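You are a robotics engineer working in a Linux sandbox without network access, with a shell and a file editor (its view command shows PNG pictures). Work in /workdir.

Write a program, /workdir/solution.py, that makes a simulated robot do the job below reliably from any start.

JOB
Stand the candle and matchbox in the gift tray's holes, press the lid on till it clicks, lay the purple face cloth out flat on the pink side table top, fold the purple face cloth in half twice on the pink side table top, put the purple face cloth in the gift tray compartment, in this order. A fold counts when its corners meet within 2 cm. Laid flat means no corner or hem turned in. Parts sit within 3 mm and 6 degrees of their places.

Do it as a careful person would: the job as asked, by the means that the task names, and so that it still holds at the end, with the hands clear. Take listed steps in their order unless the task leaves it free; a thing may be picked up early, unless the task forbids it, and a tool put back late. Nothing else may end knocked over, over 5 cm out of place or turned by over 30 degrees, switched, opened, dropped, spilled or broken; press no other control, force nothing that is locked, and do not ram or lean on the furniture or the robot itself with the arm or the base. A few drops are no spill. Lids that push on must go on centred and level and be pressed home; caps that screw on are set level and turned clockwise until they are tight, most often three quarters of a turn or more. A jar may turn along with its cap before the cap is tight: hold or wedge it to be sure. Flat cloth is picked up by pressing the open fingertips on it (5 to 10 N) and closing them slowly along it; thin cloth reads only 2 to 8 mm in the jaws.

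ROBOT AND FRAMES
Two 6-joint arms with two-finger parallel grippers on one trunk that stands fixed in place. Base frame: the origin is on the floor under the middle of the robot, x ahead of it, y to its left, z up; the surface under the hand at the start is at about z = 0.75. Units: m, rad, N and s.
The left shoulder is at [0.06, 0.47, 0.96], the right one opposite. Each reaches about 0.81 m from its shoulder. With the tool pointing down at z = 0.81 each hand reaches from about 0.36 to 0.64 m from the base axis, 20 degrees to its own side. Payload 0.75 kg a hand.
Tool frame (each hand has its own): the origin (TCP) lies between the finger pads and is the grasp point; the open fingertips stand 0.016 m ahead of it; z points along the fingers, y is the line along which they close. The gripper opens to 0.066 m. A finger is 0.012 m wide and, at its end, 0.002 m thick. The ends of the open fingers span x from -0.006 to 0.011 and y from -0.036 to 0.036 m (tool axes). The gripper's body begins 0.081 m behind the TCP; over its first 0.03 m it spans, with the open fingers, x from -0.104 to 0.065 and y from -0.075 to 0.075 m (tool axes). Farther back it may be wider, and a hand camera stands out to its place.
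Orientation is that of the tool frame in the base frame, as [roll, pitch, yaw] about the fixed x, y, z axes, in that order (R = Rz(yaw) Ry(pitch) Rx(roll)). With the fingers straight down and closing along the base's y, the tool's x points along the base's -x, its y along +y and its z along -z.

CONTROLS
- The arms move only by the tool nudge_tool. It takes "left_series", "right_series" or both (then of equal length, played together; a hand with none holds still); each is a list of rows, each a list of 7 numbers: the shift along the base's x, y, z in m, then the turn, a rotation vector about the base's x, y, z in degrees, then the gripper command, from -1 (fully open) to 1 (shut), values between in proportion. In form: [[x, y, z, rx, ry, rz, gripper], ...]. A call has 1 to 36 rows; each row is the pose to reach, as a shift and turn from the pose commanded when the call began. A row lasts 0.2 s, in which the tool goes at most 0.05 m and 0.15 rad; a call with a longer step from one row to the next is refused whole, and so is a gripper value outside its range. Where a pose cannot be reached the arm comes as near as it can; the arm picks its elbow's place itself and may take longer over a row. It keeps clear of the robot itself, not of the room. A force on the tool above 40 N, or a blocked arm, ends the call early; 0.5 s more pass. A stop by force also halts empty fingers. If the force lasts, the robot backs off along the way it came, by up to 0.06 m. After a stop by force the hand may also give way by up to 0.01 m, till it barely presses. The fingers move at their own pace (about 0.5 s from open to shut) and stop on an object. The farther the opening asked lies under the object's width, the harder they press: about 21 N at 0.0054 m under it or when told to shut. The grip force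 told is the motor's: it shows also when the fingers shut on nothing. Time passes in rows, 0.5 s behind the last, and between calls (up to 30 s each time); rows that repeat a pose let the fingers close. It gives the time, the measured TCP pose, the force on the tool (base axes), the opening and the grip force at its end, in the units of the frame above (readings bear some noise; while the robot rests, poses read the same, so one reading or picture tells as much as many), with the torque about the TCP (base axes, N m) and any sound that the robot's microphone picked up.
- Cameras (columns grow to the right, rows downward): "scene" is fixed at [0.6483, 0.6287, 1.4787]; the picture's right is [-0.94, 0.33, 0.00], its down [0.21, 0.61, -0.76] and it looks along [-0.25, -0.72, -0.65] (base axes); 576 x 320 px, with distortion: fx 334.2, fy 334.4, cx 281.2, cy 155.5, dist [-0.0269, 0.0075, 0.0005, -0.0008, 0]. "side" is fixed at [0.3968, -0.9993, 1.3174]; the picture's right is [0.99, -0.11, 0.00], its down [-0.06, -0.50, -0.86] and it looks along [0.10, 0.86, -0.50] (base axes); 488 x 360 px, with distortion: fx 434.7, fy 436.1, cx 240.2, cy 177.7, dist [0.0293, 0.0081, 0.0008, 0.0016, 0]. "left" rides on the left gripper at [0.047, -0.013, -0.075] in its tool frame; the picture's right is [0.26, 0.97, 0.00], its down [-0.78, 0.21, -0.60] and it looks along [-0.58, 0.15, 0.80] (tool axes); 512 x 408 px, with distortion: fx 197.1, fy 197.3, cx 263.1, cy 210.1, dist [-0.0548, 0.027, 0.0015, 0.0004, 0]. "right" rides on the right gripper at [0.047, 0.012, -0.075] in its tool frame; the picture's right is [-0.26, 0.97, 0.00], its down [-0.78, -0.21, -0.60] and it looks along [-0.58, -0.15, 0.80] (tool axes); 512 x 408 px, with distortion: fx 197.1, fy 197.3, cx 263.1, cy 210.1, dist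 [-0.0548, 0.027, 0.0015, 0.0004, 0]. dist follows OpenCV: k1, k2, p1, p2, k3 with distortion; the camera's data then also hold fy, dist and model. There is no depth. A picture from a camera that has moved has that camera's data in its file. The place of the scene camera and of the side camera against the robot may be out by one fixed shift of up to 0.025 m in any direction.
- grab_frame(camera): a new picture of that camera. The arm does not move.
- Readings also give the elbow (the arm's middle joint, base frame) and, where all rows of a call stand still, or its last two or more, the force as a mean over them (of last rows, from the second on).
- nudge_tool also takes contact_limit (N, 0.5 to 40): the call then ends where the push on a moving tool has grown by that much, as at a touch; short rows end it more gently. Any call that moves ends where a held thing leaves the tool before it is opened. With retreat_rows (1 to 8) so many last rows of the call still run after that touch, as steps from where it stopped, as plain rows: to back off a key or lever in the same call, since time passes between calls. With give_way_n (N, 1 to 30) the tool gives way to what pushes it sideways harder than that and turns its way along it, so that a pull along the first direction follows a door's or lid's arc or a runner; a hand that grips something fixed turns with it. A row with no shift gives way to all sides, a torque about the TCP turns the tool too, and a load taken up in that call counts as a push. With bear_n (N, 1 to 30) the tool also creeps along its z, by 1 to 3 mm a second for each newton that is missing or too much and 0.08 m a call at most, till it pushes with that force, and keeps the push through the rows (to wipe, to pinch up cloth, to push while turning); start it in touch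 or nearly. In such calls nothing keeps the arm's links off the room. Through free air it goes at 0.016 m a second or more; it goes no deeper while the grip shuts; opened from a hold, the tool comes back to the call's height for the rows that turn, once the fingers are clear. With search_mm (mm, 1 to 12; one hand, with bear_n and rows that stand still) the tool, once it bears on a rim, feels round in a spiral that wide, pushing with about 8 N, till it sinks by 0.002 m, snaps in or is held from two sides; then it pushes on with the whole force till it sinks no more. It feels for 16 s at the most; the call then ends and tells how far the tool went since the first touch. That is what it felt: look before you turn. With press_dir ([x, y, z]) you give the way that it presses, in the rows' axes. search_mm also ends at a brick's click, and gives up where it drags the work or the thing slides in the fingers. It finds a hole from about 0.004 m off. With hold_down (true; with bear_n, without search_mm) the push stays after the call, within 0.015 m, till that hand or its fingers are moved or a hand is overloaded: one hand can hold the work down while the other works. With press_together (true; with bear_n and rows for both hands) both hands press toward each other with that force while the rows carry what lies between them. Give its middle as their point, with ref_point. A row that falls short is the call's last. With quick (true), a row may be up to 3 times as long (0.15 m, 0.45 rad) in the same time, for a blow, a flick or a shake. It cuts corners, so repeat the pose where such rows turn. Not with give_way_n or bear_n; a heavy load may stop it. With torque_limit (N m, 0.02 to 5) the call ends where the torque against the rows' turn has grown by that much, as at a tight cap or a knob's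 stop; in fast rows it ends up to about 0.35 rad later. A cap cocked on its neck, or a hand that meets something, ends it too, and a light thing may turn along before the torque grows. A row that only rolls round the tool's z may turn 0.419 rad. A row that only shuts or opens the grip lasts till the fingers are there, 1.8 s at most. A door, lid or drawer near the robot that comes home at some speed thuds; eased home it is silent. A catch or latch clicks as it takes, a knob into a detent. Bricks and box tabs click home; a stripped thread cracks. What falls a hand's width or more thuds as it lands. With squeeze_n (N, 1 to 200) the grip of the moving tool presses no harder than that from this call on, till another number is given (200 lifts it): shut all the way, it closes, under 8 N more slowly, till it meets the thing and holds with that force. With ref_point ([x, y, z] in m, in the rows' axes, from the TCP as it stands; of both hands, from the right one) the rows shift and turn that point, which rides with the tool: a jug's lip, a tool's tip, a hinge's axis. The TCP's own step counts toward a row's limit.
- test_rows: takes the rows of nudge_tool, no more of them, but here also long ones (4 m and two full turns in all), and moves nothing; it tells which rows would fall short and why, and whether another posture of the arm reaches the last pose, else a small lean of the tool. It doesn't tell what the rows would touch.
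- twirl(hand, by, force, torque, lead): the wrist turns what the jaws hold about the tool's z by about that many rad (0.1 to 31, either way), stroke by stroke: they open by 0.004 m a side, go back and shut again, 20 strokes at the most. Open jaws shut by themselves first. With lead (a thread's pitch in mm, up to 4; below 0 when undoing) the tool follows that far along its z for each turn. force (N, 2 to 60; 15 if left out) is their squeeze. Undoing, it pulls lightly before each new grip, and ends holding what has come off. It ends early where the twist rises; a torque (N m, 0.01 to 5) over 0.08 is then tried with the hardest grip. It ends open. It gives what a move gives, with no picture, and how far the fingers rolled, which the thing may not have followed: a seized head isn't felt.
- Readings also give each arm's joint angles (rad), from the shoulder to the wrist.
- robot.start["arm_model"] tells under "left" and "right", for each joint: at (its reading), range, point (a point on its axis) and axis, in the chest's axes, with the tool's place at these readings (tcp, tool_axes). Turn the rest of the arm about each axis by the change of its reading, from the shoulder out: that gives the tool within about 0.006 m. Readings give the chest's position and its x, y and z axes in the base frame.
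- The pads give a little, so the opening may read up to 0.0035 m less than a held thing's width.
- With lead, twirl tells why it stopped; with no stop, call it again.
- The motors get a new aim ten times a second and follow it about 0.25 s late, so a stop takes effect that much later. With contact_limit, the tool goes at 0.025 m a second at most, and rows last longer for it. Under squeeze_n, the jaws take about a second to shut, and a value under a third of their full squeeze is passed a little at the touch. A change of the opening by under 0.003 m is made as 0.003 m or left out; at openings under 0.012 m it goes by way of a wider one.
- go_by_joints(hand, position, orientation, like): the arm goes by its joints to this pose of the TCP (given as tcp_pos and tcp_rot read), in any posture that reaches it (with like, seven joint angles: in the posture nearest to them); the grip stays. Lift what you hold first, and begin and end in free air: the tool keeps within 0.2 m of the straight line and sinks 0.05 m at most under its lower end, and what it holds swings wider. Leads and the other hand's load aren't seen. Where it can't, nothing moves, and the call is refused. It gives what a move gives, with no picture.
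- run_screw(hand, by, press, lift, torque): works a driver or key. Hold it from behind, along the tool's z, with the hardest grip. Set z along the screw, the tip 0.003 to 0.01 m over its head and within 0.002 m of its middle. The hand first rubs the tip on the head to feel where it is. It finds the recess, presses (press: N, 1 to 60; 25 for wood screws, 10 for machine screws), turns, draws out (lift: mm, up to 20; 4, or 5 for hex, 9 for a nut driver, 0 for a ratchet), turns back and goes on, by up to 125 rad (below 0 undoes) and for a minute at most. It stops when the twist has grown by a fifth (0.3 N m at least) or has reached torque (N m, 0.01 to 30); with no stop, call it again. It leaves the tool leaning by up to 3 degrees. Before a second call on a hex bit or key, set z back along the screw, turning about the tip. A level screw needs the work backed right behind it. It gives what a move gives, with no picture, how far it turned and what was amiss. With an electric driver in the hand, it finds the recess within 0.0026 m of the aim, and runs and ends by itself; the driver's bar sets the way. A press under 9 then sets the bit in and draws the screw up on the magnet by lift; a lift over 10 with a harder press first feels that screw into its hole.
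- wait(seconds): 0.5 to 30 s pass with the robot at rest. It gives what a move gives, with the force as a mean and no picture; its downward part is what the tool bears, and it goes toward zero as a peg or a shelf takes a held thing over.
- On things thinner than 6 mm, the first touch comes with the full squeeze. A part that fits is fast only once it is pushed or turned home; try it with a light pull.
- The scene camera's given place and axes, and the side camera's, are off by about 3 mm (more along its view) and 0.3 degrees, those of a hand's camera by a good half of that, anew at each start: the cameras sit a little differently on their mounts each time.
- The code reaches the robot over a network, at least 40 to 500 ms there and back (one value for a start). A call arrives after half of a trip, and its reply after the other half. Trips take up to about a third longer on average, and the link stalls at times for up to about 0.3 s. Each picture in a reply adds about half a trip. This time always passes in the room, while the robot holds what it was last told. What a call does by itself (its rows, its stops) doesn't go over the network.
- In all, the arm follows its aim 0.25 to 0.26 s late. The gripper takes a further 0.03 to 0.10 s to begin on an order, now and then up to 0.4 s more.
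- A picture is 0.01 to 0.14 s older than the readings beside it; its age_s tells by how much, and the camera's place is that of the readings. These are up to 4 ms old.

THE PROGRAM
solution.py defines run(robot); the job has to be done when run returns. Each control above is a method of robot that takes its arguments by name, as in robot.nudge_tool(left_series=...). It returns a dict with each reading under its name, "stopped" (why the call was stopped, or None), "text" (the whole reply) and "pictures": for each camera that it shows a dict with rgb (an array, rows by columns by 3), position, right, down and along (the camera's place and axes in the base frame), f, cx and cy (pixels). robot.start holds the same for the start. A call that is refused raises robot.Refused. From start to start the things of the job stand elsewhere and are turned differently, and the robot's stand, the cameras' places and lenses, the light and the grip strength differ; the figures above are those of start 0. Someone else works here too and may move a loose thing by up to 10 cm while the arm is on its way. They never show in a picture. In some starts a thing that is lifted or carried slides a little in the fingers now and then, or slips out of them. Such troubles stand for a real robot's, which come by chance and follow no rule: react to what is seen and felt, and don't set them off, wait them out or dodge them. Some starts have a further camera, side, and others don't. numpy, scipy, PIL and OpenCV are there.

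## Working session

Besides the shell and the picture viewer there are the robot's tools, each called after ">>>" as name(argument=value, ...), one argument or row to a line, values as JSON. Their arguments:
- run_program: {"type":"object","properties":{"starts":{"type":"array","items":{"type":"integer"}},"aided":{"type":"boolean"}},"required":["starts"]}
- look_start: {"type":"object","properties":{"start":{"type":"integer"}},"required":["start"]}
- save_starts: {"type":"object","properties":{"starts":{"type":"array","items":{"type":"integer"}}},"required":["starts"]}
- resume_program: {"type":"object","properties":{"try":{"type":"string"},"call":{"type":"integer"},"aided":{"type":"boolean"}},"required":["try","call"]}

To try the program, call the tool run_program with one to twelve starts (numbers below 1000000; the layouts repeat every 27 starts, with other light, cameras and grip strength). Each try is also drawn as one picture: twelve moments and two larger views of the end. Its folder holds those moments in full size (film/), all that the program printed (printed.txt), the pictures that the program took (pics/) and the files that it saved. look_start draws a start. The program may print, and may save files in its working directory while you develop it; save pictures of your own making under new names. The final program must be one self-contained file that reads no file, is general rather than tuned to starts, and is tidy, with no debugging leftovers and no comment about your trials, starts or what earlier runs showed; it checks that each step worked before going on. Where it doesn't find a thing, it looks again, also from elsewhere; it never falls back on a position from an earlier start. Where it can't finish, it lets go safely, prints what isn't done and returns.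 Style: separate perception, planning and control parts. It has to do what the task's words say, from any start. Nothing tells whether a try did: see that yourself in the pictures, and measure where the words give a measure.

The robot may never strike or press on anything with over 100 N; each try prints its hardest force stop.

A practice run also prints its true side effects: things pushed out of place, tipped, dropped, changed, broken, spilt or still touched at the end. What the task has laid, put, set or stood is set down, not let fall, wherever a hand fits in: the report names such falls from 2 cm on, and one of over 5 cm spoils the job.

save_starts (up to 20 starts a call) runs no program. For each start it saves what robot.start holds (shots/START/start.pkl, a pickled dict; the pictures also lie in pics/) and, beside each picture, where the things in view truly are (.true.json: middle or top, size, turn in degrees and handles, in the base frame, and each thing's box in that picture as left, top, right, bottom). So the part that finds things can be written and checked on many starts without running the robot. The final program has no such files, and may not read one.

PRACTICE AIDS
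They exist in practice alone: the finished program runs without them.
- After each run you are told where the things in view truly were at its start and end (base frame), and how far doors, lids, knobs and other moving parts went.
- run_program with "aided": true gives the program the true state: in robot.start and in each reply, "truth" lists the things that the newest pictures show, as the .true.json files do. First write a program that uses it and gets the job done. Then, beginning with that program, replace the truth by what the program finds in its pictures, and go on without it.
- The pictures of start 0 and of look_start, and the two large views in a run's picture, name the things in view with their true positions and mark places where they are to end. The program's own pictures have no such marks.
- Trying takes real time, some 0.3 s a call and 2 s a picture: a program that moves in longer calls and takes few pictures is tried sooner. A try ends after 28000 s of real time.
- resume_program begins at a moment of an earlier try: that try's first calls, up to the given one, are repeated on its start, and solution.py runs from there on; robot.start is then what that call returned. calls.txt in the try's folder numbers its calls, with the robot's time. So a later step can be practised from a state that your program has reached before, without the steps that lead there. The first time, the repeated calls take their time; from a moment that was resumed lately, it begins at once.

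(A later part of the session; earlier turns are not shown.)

```bash
cd /workdir; ls dev/src; wc -l dev/src/*; cat dev/src/10_base*
```

```text
10_base.py
20_view.py
22_parts.py
24_cloth.py
30_control.py
40_start.py
42_part_plan.py
44_cloth_plan.py
50_run.py
   221 dev/src/10_base.py
   470 dev/src/20_view.py
   230 dev/src/22_parts.py
   149 dev/src/24_cloth.py
   196 dev/src/30_control.py
    29 dev/src/40_start.py
   238 dev/src/42_part_plan.py
   516 dev/src/44_cloth_plan.py
    27 dev/src/50_run.py
  2076 total
"""Pack a gift tray with two arms: candle, matchbox, lid, then a flattened and folded face cloth.

The file has four parts: geometry, perception, control and planning. The motors' readings are a
few degrees out, so every hand picture is also used to calibrate its arm against the edges of the
table and the tray. Planning and control work in these corrected poses (4 x 4 matrices, base frame).
"""
from copy import copy
from dataclasses import dataclass
from functools import cache
from itertools import product

import cv2
import numpy as np
from scipy.ndimage import gaussian_filter1d, map_coordinates, maximum_filter1d
from scipy.spatial.transform import Rotation

# Sizes of the things, in metres. The tray's frame has its y towards the compartment.
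TABLE_Z = 0.75
TABLE_HALF = np.array([0.2605, 0.61])
TRAY_HALF = np.array([0.102, 0.141])
TRAY_HEIGHT = 0.0243
TRAY_FLOOR = 0.005
ROUND_HOLE, HOLE_RADIUS = np.array([0.0421, -0.0986]), 0.029
SLOT, SLOT_HALF = np.array([-0.0561, -0.0987]), np.array([0.0085, 0.0275])
COMPARTMENT, COMPARTMENT_HALF = np.array([0.0, 0.039]), 0.095
CLOTH_SIDE = 0.27
CLOTH_THICKNESS = 0.004

# What the hands keep clear of: the front and the height of the robot's platform, and the parts
# of the table, in its frame, from an x and a y on, that hold other things up to a height.
PLATFORM = (0.205, 0.135)
CLUTTER = [(0.135, 0.075, 0.11), (0.09, 0.29, 0.13), (-0.3, 0.52, 0.06), (0.25, -1.0, 1.0)]

# The gripper, in its tool frame. A finger's outline is given for zero opening: both corners of
# its tip and a point on each of the two edges that lead back from them. The body's is one half.
FULL_OPENING = 0.066
FINGERTIP = np.array([0.003, 0.0, 0.016])
FINGER_END = np.array([[-0.004, 0.0, 0.015], [0.009, 0.0, 0.017]])
FINGER_OUTLINE = np.array([[8.25, 0.62, 17.96], [-0.64, -0.5, 14.93],
                           [18.75, 18.47, -29.87], [-17.28, 4.18, -30.08]]) / 1000
HAND_BODY = np.array([[0.065, 0.02], [0.02, 0.075], [-0.02, 0.075], [-0.055, 0.03], [-0.104, 0.02]])
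SIDES = ("left", "right")
UP = np.array([0.0, 0.0, 1.0])


class Unfinished(Exception):
    """A step cannot be completed."""


# ======================================================================================
# Geometry
# ======================================================================================

def unit(vector):
    return vector / (np.linalg.norm(vector, axis=-1, keepdims=True) + 1e-12)


def heading(angle):
    return np.array([np.cos(angle), np.sin(angle)])


def bearing(vector):
    return np.arctan2(vector[1], vector[0])


def left_of(vector):
    return unit(np.array([-vector[1], vector[0]]))


def crossing(point, direction, other_point, other_direction):
    share = np.linalg.lstsq(np.c_[direction, -other_direction], other_point - point, rcond=None)[0][0]
    return point + share * direction


def wrap(angle, period=2 * np.pi):
    return (angle + period / 2) % period - period / 2


def at_height(xy, height=0.0):
    """Points of the plan, raised to a height over the table."""
    xy = np.asarray(xy, float)[..., :2]
    return np.concatenate([xy, np.full(xy.shape[:-1] + (1,), TABLE_Z + height)], axis=-1)


def turn(rotvec):
    return cv2.Rodrigues(np.asarray(rotvec, float))[0]


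def rotvec_of(matrix):
    return Rotation.from_matrix(matrix[:3, :3]).as_rotvec()


def frame(rotation=np.eye(3), origin=(0, 0, 0)):
    pose = np.eye(4)
    pose[:3, :3], pose[:3, 3] = rotation, origin
    return pose


def invert(pose):
    return frame(pose[:3, :3].T, -pose[:3, :3].T @ pose[:3, 3])


def carry(pose, points):
    return np.asarray(points) @ pose[:3, :3].T + pose[:3, 3]


def shifted(pose, shift):
    return frame(pose[:3, :3], pose[:3, 3] + shift)


def twisted(pose, twist):
    """The pose shifted by twist[:3] and turned about its own origin by twist[3:]."""
    return frame(turn(twist[3:]) @ pose[:3, :3], pose[:3, 3] + twist[:3])


def twist_between(start, end):
    return np.r_[end[:3, 3] - start[:3, 3], rotvec_of(end[:3, :3] @ start[:3, :3].T)]


def on_table(x, y, yaw):
    return frame(turn(UP * yaw), (x, y, TABLE_Z))


def rectangle(half):
    return np.array([[-1, -1], [1, -1], [1, 1], [-1, 1]]) * np.asarray(half, float)


def upright(yaw):
    """A hand's rotation with the fingers straight down. Its camera looks along the yaw, its jaws close across it."""
    return turn(UP * yaw) @ np.diag([-1.0, 1.0, -1.0])


def leaning(rotation, lean, towards):
    """A hand's rotation with the fingers swung towards a bearing."""
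    return turn(np.r_[heading(towards - np.pi / 2), 0] * lean) @ rotation


def tip_pose(tip, rotation):
    return frame(rotation, np.asarray(tip) - rotation @ FINGERTIP)


def hand_pose(tip, yaw, lean=0.0, towards=None):
    return tip_pose(tip, leaning(upright(yaw), lean, yaw if towards is None else towards))


def tilt_of(pose):
    return np.arccos(np.clip(pose[2, 2], -1, 1))


def backed(pose, distance):
    """A hand's pose drawn back along its fingers."""
    return shifted(pose, -distance * pose[:3, 2])


def yaw_of(pose):
    return bearing([pose[1, 1], -pose[0, 1]])


def hand_points(pose, gap):
    """Points that outline a hand's fingers and body."""
    finger = np.concatenate(np.linspace(FINGER_OUTLINE[:2], FINGER_OUTLINE[2:], 5)) + [0, gap / 2, 0]
    half = np.concatenate([finger] + [np.c_[HAND_BODY, np.full(len(HAND_BODY), z)] for z in (-0.081, -0.12)])
    return carry(pose, np.r_[half, half * [1, -1, 1]])


def distance_between(poses, gap=0.0):
    """The room that is left between the two hands."""
    left, right = (hand_points(poses[side], gap) for side in SIDES)
    return np.linalg.norm(left[:, None] - right, axis=2).min()


def room_over(points, tops):
    """The least distance between points and things that reach from the table up to their tops."""
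    offsets = points[:, None] - tops
    return np.linalg.norm(np.maximum(offsets, [-np.inf, -np.inf, 0]), axis=2).min()


class Linkage:
    """Kinematics of one arm."""

    def __init__(self, model, chest):
        self.real = np.any(model["axis"], axis=1)
        self.zero = np.array(model["at"])[self.real]
        self.limits = np.array(model["range"])[self.real]
        self.axes = unit(np.array(model["axis"])[self.real]) @ chest[:3, :3].T
        self.points = carry(chest, np.array(model["point"])[self.real])
        axes = Rotation.from_matrix(np.transpose(model["tool_axes"])).as_matrix()
        self.tool = chest @ frame(axes, model["tcp"])
        self.shoulder = self.points[1]

    def forward(self, angles):
        """Tool pose, its Jacobian and the joints' places."""
        pose, axes, points = np.eye(4), [], []
        for axis, point, angle in zip(self.axes, self.points, angles - self.zero):
            axes.append(pose[:3, :3] @ axis)
            points.append(carry(pose, point))
            rotation = turn(axis * angle)
            pose = pose @ frame(rotation, point - rotation @ point)
        pose, axes, points = pose @ self.tool, np.array(axes), np.array(points)
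        return pose, np.r_[np.cross(axes, pose[:3, 3] - points).T, axes.T], points

    def inverse(self, pose, angles):
        """Joint angles for a pose, found from nearby ones."""
        for _ in range(25):
            now, jacobian, _ = self.forward(angles)
            error = twist_between(now, pose)
            if np.linalg.norm(error) < 2e-4:
                break
            step = np.linalg.solve(jacobian.T @ jacobian + 2e-4 * np.eye(6), jacobian.T @ error)
            angles = np.clip(angles + step / max(1, np.abs(step).max() / 0.5), *self.limits.T)
        return angles

    def stretch(self, pose):
        """Distance from the shoulder to the wrist that a tool pose needs."""
        wrist = carry(pose @ invert(self.tool), self.points[4])
        return np.linalg.norm(wrist - self.shoulder)

    def azimuth(self, point):
        return bearing(np.asarray(point)[:2] - self.shoulder[:2])
```

```bash
cd /workdir; cat dev/src/42_part_plan*
```

```text
@dataclass
class Fit:
    """Where a part goes in the tray: past a rim and down to a seat. The fingers take it depth below its top."""

    showing: Solid
    place: np.ndarray
    rim: float
    seat: float
    depth: float


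CANDLE_TOP = TRAY_FLOOR + CANDLE.size[2]
FITS = {CANDLE: Fit(CANDLE.sunk(TRAY_HEIGHT - TRAY_FLOOR), ROUND_HOLE, TRAY_HEIGHT, TRAY_FLOOR, 0.023),
        MATCHBOX: Fit(MATCHBOX.sunk(TRAY_HEIGHT - TRAY_FLOOR), SLOT, TRAY_HEIGHT, TRAY_FLOOR, 0.012),
        LID: Fit(LID, ROUND_HOLE, CANDLE_TOP, CANDLE_TOP - 0.012, 0.010)}


class PartWork:
    """Finds the candle, the matchbox and the lid, and fits them with the right hand."""

    SIDE = "right"

    def __init__(self, hands):
        self.hands, self.world = hands, hands.world
        self.poses, self.seated, self.cloth = {}, set(), np.zeros((0, 3))
        self.held = None

    # ---- Looking

    def look_round(self, spot):
        """Look at a spot, and note the loose things there. Returns the parts that were seen."""
        view, seen = self.hands.look_at(self.SIDE, spot, 0.37), {}
        for solid in set(FITS) - self.seated:
            seen[solid] = Sighting(view, solid, self.world).search()
        seen = {solid: pose for solid, pose in seen.items() if pose is not None}
        self.poses.update(seen)
        self.cloth = max(self.cloth, cloth_points(view, self.world), key=len)
        return seen

    def take_stock(self):
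        self.hands.travel({"left": self.hands.rest("left")})
        for spot in lookouts(self.world)[:2]:
            self.look_round(spot)

    def find(self, solid):
        last = [at_height(self.poses[solid][:3, 3])] if solid in self.poses else []
        for spot in last + lookouts(self.world):
            if solid in self.look_round(spot):
                return self.poses[solid]
        raise Unfinished(f"the {solid.name} was not found standing on the table")

    def sight(self, solid, pose):
        """A close look at a part that is thought to be at a pose."""
        view = self.hands.look(self.SIDE, lambda view: grown(solid.silhouette(view, pose), 4))
        view.hidden &= ~shrunk(solid.silhouette(view, pose), 4) | view.dark
        return Sighting(view, solid, self.world)

    def check_hold(self, solid):
        """Measure anew how the part sits in the jaws. Tells whether it is still there."""
        if self.hands.holds(self.SIDE):
            sighting = self.sight(solid, self.world.tool(self.SIDE) @ self.held)
            tool = self.world.tool(self.SIDE)
            self.held = invert(tool) @ sighting.in_jaws(tool @ self.held, tool)
        return self.hands.holds(self.SIDE)

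    def obstacles(self, but):
        """Points on the tops of the things on the table, all but one part."""
        corners = rectangle(TRAY_HALF)
        wall = np.concatenate([np.linspace(a, b, 50) for a, b in zip(corners, np.roll(corners, 1, axis=0))])
        parts = [carry(pose, solid.corners) for solid, pose in self.poses.items() if solid is not but]
        return np.concatenate([carry(self.world.tray, np.c_[wall, np.full(len(wall), TRAY_HEIGHT)]), self.cloth] + parts)

    # ---- Picking up

    def plan_grasp(self, solid, pose):
        """The hand's pose and the gap of its jaws that take a part with the least lean and the most room."""
        azimuth, depth = self.world.linkage[self.SIDE].azimuth(pose[:3, 3]), FITS[solid].depth
        if solid.is_round:
            options = [(azimuth + roll, FULL_OPENING, 0.0) for roll in np.radians(np.arange(-90, 91, 15))]
        else:
            along = bearing(pose[:, 0])
            options = [(azimuth + wrap(along - azimuth, np.pi), solid.size[1] + 0.016, 0.0),
                       (azimuth + wrap(along + np.pi / 2 - azimuth, np.pi), FULL_OPENING, 0.6)]
        pad, obstacles, grasps = pose[:3, 3] + UP * (solid.size[2] - depth) / 2, self.obstacles(solid), []
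        for yaw, gap, cost in options:
            for lean in np.arange(0, 0.95, 0.03):
                rotation = leaning(upright(yaw), lean, yaw)
                hand = tip_pose(pad + rotation[:, 2] * depth / 2, rotation)
                if self.hands.reaches(self.SIDE, hand) and self.hands.reaches(self.SIDE, shifted(hand, UP * 0.03)):
                    points = hand_points(hand, gap)
                    crowding = max(0, 0.014 - room_over(points, obstacles)) / 0.007
                    cost += lean + 0.1 * abs(yaw - azimuth) + crowding ** 2 + 3 * self.world.is_cluttered(points).any()
                    grasps.append((cost, hand, gap))
                    break
        if not grasps:
            raise Unfinished(f"the {solid.name} is out of reach")
        return min(grasps, key=lambda grasp: grasp[0])[1:]

    def back_off(self, distance=0.07):
        tool = self.world.tool(self.SIDE)
        self.hands.follow({self.SIDE: [shifted(tool, -distance * tool[:3, 2])]}, 0.015)

    def pick_up(self, solid):
        """Take a part, looking on the way whether it is still where it was. Tells whether it is held."""
        hands, side, pose = self.hands, self.SIDE, self.find(solid)
        grasp, hands.gap[side] = self.plan_grasp(solid, pose)
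        clear = FITS[solid].depth + 0.012
        for back, reach in ((0.09, 0.025), (clear, 0.012), (0.0, 0.005)):
            goal = shifted(grasp, -back * grasp[:3, 2])
            if back > clear:
                hands.travel({side: goal})
            else:
                hands.settle({side: shifted(grasp, -clear * grasp[:3, 2])}, 0.002)
                hands.settle({side: goal}, 0.003, 1)
            seen = self.sight(solid, pose).track(pose, reach)
            if seen is None:
                self.back_off()
                return False
            grasp, pose = (seen @ invert(pose)) @ grasp, seen
            self.poses[solid] = pose
        hands.settle({side: grasp}, 0.003, 2)
        width = solid.size[1] if hands.gap[side] < solid.size[0] else solid.size[0]
        hands.grip([side], 0, 3)
        if abs(self.world.opening[side] + 0.001 - width) > 0.004:
            self.release(width)
            return False
        seen = self.sight(solid, pose).track(pose, 0.005)
        self.held = invert(self.world.tool(side)) @ (pose if seen is None else seen)
        return True

    def release(self, width):
        self.hands.grip([self.SIDE], min(FULL_OPENING, width + 0.016), 3)
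        self.back_off()

    # ---- Putting in

    def aligned(self, solid):
        """The rotation in which the held part goes in, with the least roll of the hand."""
        tool = self.world.tool(self.SIDE)
        yaw = self.world.linkage[self.SIDE].azimuth(self.world.in_tray(FITS[solid].place))
        yaw = bearing((tool @ self.held)[:, 0]) + yaw - yaw_of(tool)
        return turn(UP * (yaw if solid.is_round else yaw + wrap(bearing(self.world.tray[:, 1]) - yaw, np.pi)))

    def carry_over(self, solid, goal):
        """Bring the held part to a pose, no higher than the things on its way need."""
        pose, obstacles = self.world.tool(self.SIDE) @ self.held, self.obstacles(solid)
        way = np.linspace(pose[:2, 3], goal[:2, 3], 40)
        passed = np.linalg.norm(obstacles[:, None, :2] - way, axis=2).min(axis=1) < 0.055
        rise = obstacles[passed, 2].max(initial=TABLE_Z + TRAY_HEIGHT) + 0.012 - solid.lowest(pose)
        height = self.world.tip(self.SIDE)[2] - TABLE_Z + rise
        return self.hands.travel({self.SIDE: goal @ invert(self.held)}, height, 0.02)

    def foot(self, solid):
        return solid.lowest(self.world.tool(self.SIDE) @ self.held) - TABLE_Z

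    def put_in(self, solid):
        """Line the held part up over its place and lower it; if it does not go home, lift it and aim anew."""
        hands, side, fit = self.hands, self.SIDE, FITS[solid]

        def goal(height, offset=np.zeros(2)):
            return solid.resting(self.world.in_tray(fit.place + offset), self.aligned(solid), height)

        def hand_at(height, offset):
            return goal(height, offset) @ invert(self.held)

        for peck in range(12):
            offset = 0.0006 * peck ** 0.7 * heading(2.4 * peck)
            for _ in range(3):
                if hands.holds(side) and hands.miss(side, hand_at(fit.rim + 0.006, offset)) > 0.015:
                    self.carry_over(solid, goal(fit.rim + 0.014))
                    self.check_hold(solid)
            if hands.holds(side):
                hands.settle({side: hand_at(fit.rim + 0.006, offset)}, 0.001)
            if not self.check_hold(solid):
                return self.release(FULL_OPENING)
            hands.settle({side: hand_at(fit.rim + 0.003, offset)}, 0.0008, 4)
            hands.follow({side: [hand_at(fit.rim - 0.008, offset)]}, 0.003)
            if self.foot(solid) < fit.rim - 0.003:
                hands.shift([side], UP * min(0, fit.seat - self.foot(solid)), 0.004)
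                hands.press([side], 5)
                if self.is_home(solid):
                    return self.release(self.world.opening[side])
            hands.shift([side], UP * (fit.rim + 0.007 - self.foot(solid)), 0.006)
            self.check_hold(solid)
        self.set_aside(solid)

    def is_home(self, solid):
        """Whether the held part stands upright on its seat."""
        self.check_hold(FITS[solid].showing)
        upright = (self.world.tool(self.SIDE) @ self.held)[2, 2] > np.cos(0.12)
        return upright and self.foot(solid) < FITS[solid].seat + 0.005

    def set_aside(self, solid):
        """Stand the held part back where it came from."""
        self.carry_over(solid, shifted(self.poses[solid], UP * 0.004))
        self.hands.press([self.SIDE], 4)
        self.release(self.world.opening[self.SIDE])

    def home(self, solid):
        fit = FITS[solid]
        return solid.resting(self.world.in_tray(fit.place), self.world.tray[:3, :3] @ turn(UP * np.pi / 2), fit.seat)

    def is_seated(self, solid):
        """Whether the part is seen in its place, from one of two points of view."""
        for distance, lean in ((0.22, 0.3), (0.17, 0.1)):
            view = self.hands.look_at(self.SIDE, self.home(solid)[:3, 3], distance, lean)
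            pose = Sighting(view, FITS[solid].showing, self.world).track(self.home(solid), 0.004, 0.2)
            if pose is not None and np.linalg.norm(pose[:3, 3] - self.home(solid)[:3, 3]) < 0.0035:
                return True
        return False

    def fit(self, solid):
        """Put a part in its place, and see that it is there."""
        self.hands.heard = ""
        for _ in range(6):
            if self.pick_up(solid):
                self.put_in(solid)
                if self.is_seated(solid):
                    self.seated.add(solid)
                    self.poses[solid] = self.home(solid)
                    return
        raise Unfinished(f"the {solid.name} is not in its place")

    def press_lid(self):
        """Press the shut fingers on the middle of the lid, harder each time, until it clicks."""
        hands, side = self.hands, self.SIDE
        hands.grip([side], 0)
        for force in (18, 25, 32, 36):
            if "snap" in hands.heard:
                return
            top = hands.posture(side, self.world.in_tray(ROUND_HOLE, CANDLE_TOP + 0.006))
            hands.settle({side: shifted(top, UP * 0.02)})
            self.sight(LID, self.poses[LID])
            hands.settle({side: hands.posture(side, self.world.in_tray(ROUND_HOLE, CANDLE_TOP + 0.006))})
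            hands.press([side], force, 2.0)
            self.back_off(0.04)
        if "snap" not in hands.heard:
            raise Unfinished("the lid did not click")
```

```bash
cd /workdir; cat dev/src/30_control*
```

```text
# ======================================================================================
# Control
# ======================================================================================

def in_steps(tracks, shift, angle):
    """Lists of poses, filled in alike so that no step is longer than a shift or an angle."""
    filled = [track[:1] for track in tracks]
    for legs in zip(*(zip(track, track[1:]) for track in tracks)):
        twists = np.array([twist_between(*leg) for leg in legs])
        count = int((np.linalg.norm(twists.reshape(-1, 2, 3), axis=2) / [shift, angle]).max()) + 1
        for poses, (start, _), twist in zip(filled, legs, twists):
            poses += [twisted(start, twist * (k + 1) / count) for k in range(count)]
    return filled


class Hands:
    """Moves the arms to corrected poses, takes pictures and keeps the world up to date."""

    LONGEST = 0.59
    FRICTION = np.array([3.5, 13, 9.5, 3.5, 5, 6.5]) / 1000

    def __init__(self, robot, world):
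        self.robot, self.world, self.heard = robot, world, ""
        self.gap = {side: FULL_OPENING for side in SIDES}
        self.lag = {side: np.zeros(6) for side in SIDES}

    def posture(self, side, tip, rotation=None, spare=np.zeros(3)):
        """A pose with the fingertips at tip, leaning away from a rotation no more than the arm's reach needs.

        From there the hand can go on by the shift spare.
        """
        azimuth = self.world.linkage[side].azimuth(tip)
        rotation = upright(azimuth) if rotation is None else rotation
        for lean in np.arange(0, 0.91, 0.02):
            pose = tip_pose(tip, leaning(rotation, lean, azimuth))
            if self.reaches(side, pose) and self.reaches(side, shifted(pose, spare)):
                break
        return pose

    def reaches(self, side, pose):
        return self.world.linkage[side].stretch(pose) < self.LONGEST

    def _nudge(self, series, **options):
        reply = self.robot.nudge_tool(**{side + "_series": rows for side, rows in series.items()}, **options)
        self.world.take_readings(reply)
        self.heard += str(reply.get("heard", ""))
        if reply["stopped"] or "bear_n" in options:
            self.lag.update({side: np.zeros(6) for side in series})
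        return reply

    def _row(self, side, twist=np.zeros(6)):
        grip = np.clip(1 - 2 * self.gap[side] / FULL_OPENING, -1, 1)
        return [float(value) for value in np.r_[twist[:3], np.degrees(twist[3:]), grip]]

    def _aims(self, side, poses):
        """What to command for each pose: its reading, led by the lag that friction gives each joint."""
        linkage, lag = self.world.linkage[side], self.lag[side]
        angles = last = linkage.inverse(poses[0], self.world.angles[side])
        aims = []
        for pose in poses:
            reading, angles = self.world.reading_for(side, pose, angles)
            moved = np.abs(angles - last) > 0.001
            lag, last = np.where(moved, np.sign(angles - last) * self.FRICTION, lag), np.where(moved, angles, last)
            aims.append(twisted(reading, linkage.forward(angles)[1] @ lag))
        self.lag[side] = lag
        return aims

    def follow(self, paths, pace=0.035, **options):
        """Take the hands together through their lists of poses. Tells whether nothing stopped them."""
        sides = list(paths)
        tracks = in_steps([[self.world.tool(side)] + list(paths[side]) for side in sides], pace, 0.12)
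        aims = in_steps([self._aims(side, track[:23]) for side, track in zip(sides, tracks)], 0.049, 0.147)
        series = {side: [self._row(side, twist_between(track[0], pose)) for pose in track[1:37]]
                  for side, track in zip(sides, aims)}
        if self._nudge(series, **options)["stopped"]:
            return False
        return len(tracks[0]) <= 23 or self.follow({side: track[23:] for side, track in zip(sides, tracks)}, pace, **options)

    def miss(self, side, pose):
        """How far the hand is from a pose, with a turn counted as the shift it makes 4 cm away."""
        twist = twist_between(self.world.tool(side), pose)
        return np.hypot(np.linalg.norm(twist[:3]), 0.04 * np.linalg.norm(twist[3:]))

    def settle(self, goals, within=0.0015, tries=3):
        """Move to poses, and correct for what the soft joints fall short."""
        for _ in range(tries):
            paths = {side: [pose] for side, pose in goals.items() if self.miss(side, pose) > within}
            if not paths or not self.follow(paths, 0.02):
                break

    def route(self, side, goal, height):
        """Poses that lead up to a height over the table, across, and down to a goal."""
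        linkage, now = self.world.linkage[side], self.world.tool(side)
        ends = [shifted(pose, UP * max(0, TABLE_Z + height - carry(pose, FINGERTIP)[2])) for pose in (now, goal)]
        tips = [carry(pose, FINGERTIP) for pose in ends]
        rolls = [wrap(yaw_of(pose) - linkage.azimuth(tip)) for pose, tip in zip(ends, tips)]
        middle = np.mean(tips, axis=0)
        halfway = frame(turn(UP * (np.mean(rolls) - rolls[0] + linkage.azimuth(middle) - linkage.azimuth(tips[0])))
                        @ now[:3, :3], np.mean(ends, axis=0)[:3, 3])
        way = ends[:1] + [halfway] * int(abs(rolls[1] - rolls[0]) > 2) + ends[1:]
        return [self.within_reach(side, pose) for pose in way] + [goal]

    def within_reach(self, side, pose):
        linkage = self.world.linkage[side]
        excess = max(0, linkage.stretch(pose) - self.LONGEST - 0.005)
        return shifted(pose, -1.1 * excess * np.r_[heading(linkage.azimuth(pose[:3, 3])), 0])

    def travel(self, goals, height=0.11, pace=0.04):
        routes = {side: self.route(side, goal, height) for side, goal in goals.items()}
        longest = max(map(len, routes.values()))
        return self.follow({side: way[:1] * (longest - len(way)) + way for side, way in routes.items()}, pace)

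    def swing(self, side, pose, angles):
        """Go by the joints to a pose in free air, in the posture nearest to some angles. Tells whether it went."""
        reading, angles = self.world.reading_for(side, pose, angles)
        orientation = Rotation.from_matrix(reading[:3, :3]).as_euler("xyz")
        try:
            reply = self.robot.go_by_joints(hand=side, position=reading[:3, 3].tolist(),
                                            orientation=orientation.tolist(), like=np.insert(angles, 2, 0).tolist())
        except self.robot.Refused:
            return False
        self.world.take_readings(reply)
        self.lag[side] = np.zeros(6)
        return not reply["stopped"]

    def shift(self, sides, shift, pace=0.02):
        return self.follow({side: [self.within_reach(side, shifted(self.world.tool(side), shift))] for side in sides}, pace)

    def grip(self, sides, gap, rows=1, drift=None, **options):
        """Bring the jaws to a gap, in as many equal steps as rows, while each hand drifts by a shift."""
        series, start = {side: [] for side in sides}, dict(self.gap)
        for share in np.linspace(0, 1, rows + 1)[1:]:
            for side in sides:
                self.gap[side] = start[side] + share * (gap - start[side])
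                series[side].append(self._row(side, share * np.r_[drift[side] if drift else np.zeros(3), 0, 0, 0]))
        return self._nudge(series, **options)

    def press(self, sides, force, seconds=1.0, **options):
        """Creep straight down and bear on what is there."""
        series = {side: [self._row(side)] * int(np.ceil(seconds / 0.2)) for side in sides}
        return self._nudge(series, bear_n=force, press_dir=[0, 0, -1], **options)

    def touch(self, poses, force):
        """Come down gently to poses just over a surface, and bear on it."""
        self.follow({side: [shifted(pose, UP * rise) for rise in (0.025, 0.012, 0)] for side, pose in poses.items()}, 0.012)
        self.press(list(poses), force, 0.8)

    def slide_jaws(self, still, gap, force):
        """Shut or open the jaws while they bear down, so that the finger that lies a given way stays put."""
        drift = {side: way * 0.6 * (self.gap[side] - gap) for side, way in still.items()}
        self.grip(list(still), gap, 4, drift, bear_n=force, press_dir=[0, 0, -1])
        self.grip(list(still), gap)

    def drag(self, side, twist, force):
        """Shift and turn a hand while it bears down."""
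        count = int(np.linalg.norm(twist * [1, 1, 1, 0.2, 0.2, 0.2]) / 0.012) + 2
        rows = [self._row(side, share * twist) for share in np.linspace(0, 1, count)[1:]]
        self._nudge({side: rows}, bear_n=force, press_dir=[0, 0, -1])

    def rest(self, side, height=0.2):
        """A pose out of the other hand's way."""
        across = 0.42 if side == "left" else -0.15
        return self.posture(side, carry(self.world.table, [0.1 - TABLE_HALF[0], across, height]))

    def holds(self, side):
        return self.world.opening[side] > self.gap[side] + 0.0012

    def viewpoint(self, side, target, distance, lean=0.0):
        """A hand pose whose camera has a point in the clear part of its picture."""
        mount = self.world.mount[side]
        spot = carry(mount, distance * unit(np.array([0.0, -0.55, 1.0])))
        yaw = self.world.linkage[side].azimuth(target)
        for lean in np.arange(lean, 1.0, 0.04):
            rotation = hand_pose(target, yaw, lean)[:3, :3]
            pose = frame(rotation, target - rotation @ spot)
            if self.reaches(side, pose):
                break
        return pose

    def picture(self, camera):
        return self.robot.grab_frame(camera=camera)["pictures"][camera]

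    def look(self, side, covered=None):
        """Take a picture with a hand's camera and calibrate the arm by it, but for what is covered in it."""
        view = self.world.hand_view(side, self.picture(side))
        if covered:
            view.covered = covered(view)
        self.world.register([view])
        if view.tray_match < 0.25:
            self.world.refind_tray(view, View(self.picture("scene")))
        return view

    def look_at(self, side, target, distance, lean=0.0):
        self.travel({side: self.viewpoint(side, target, distance, lean)})
        return self.look(side)
```

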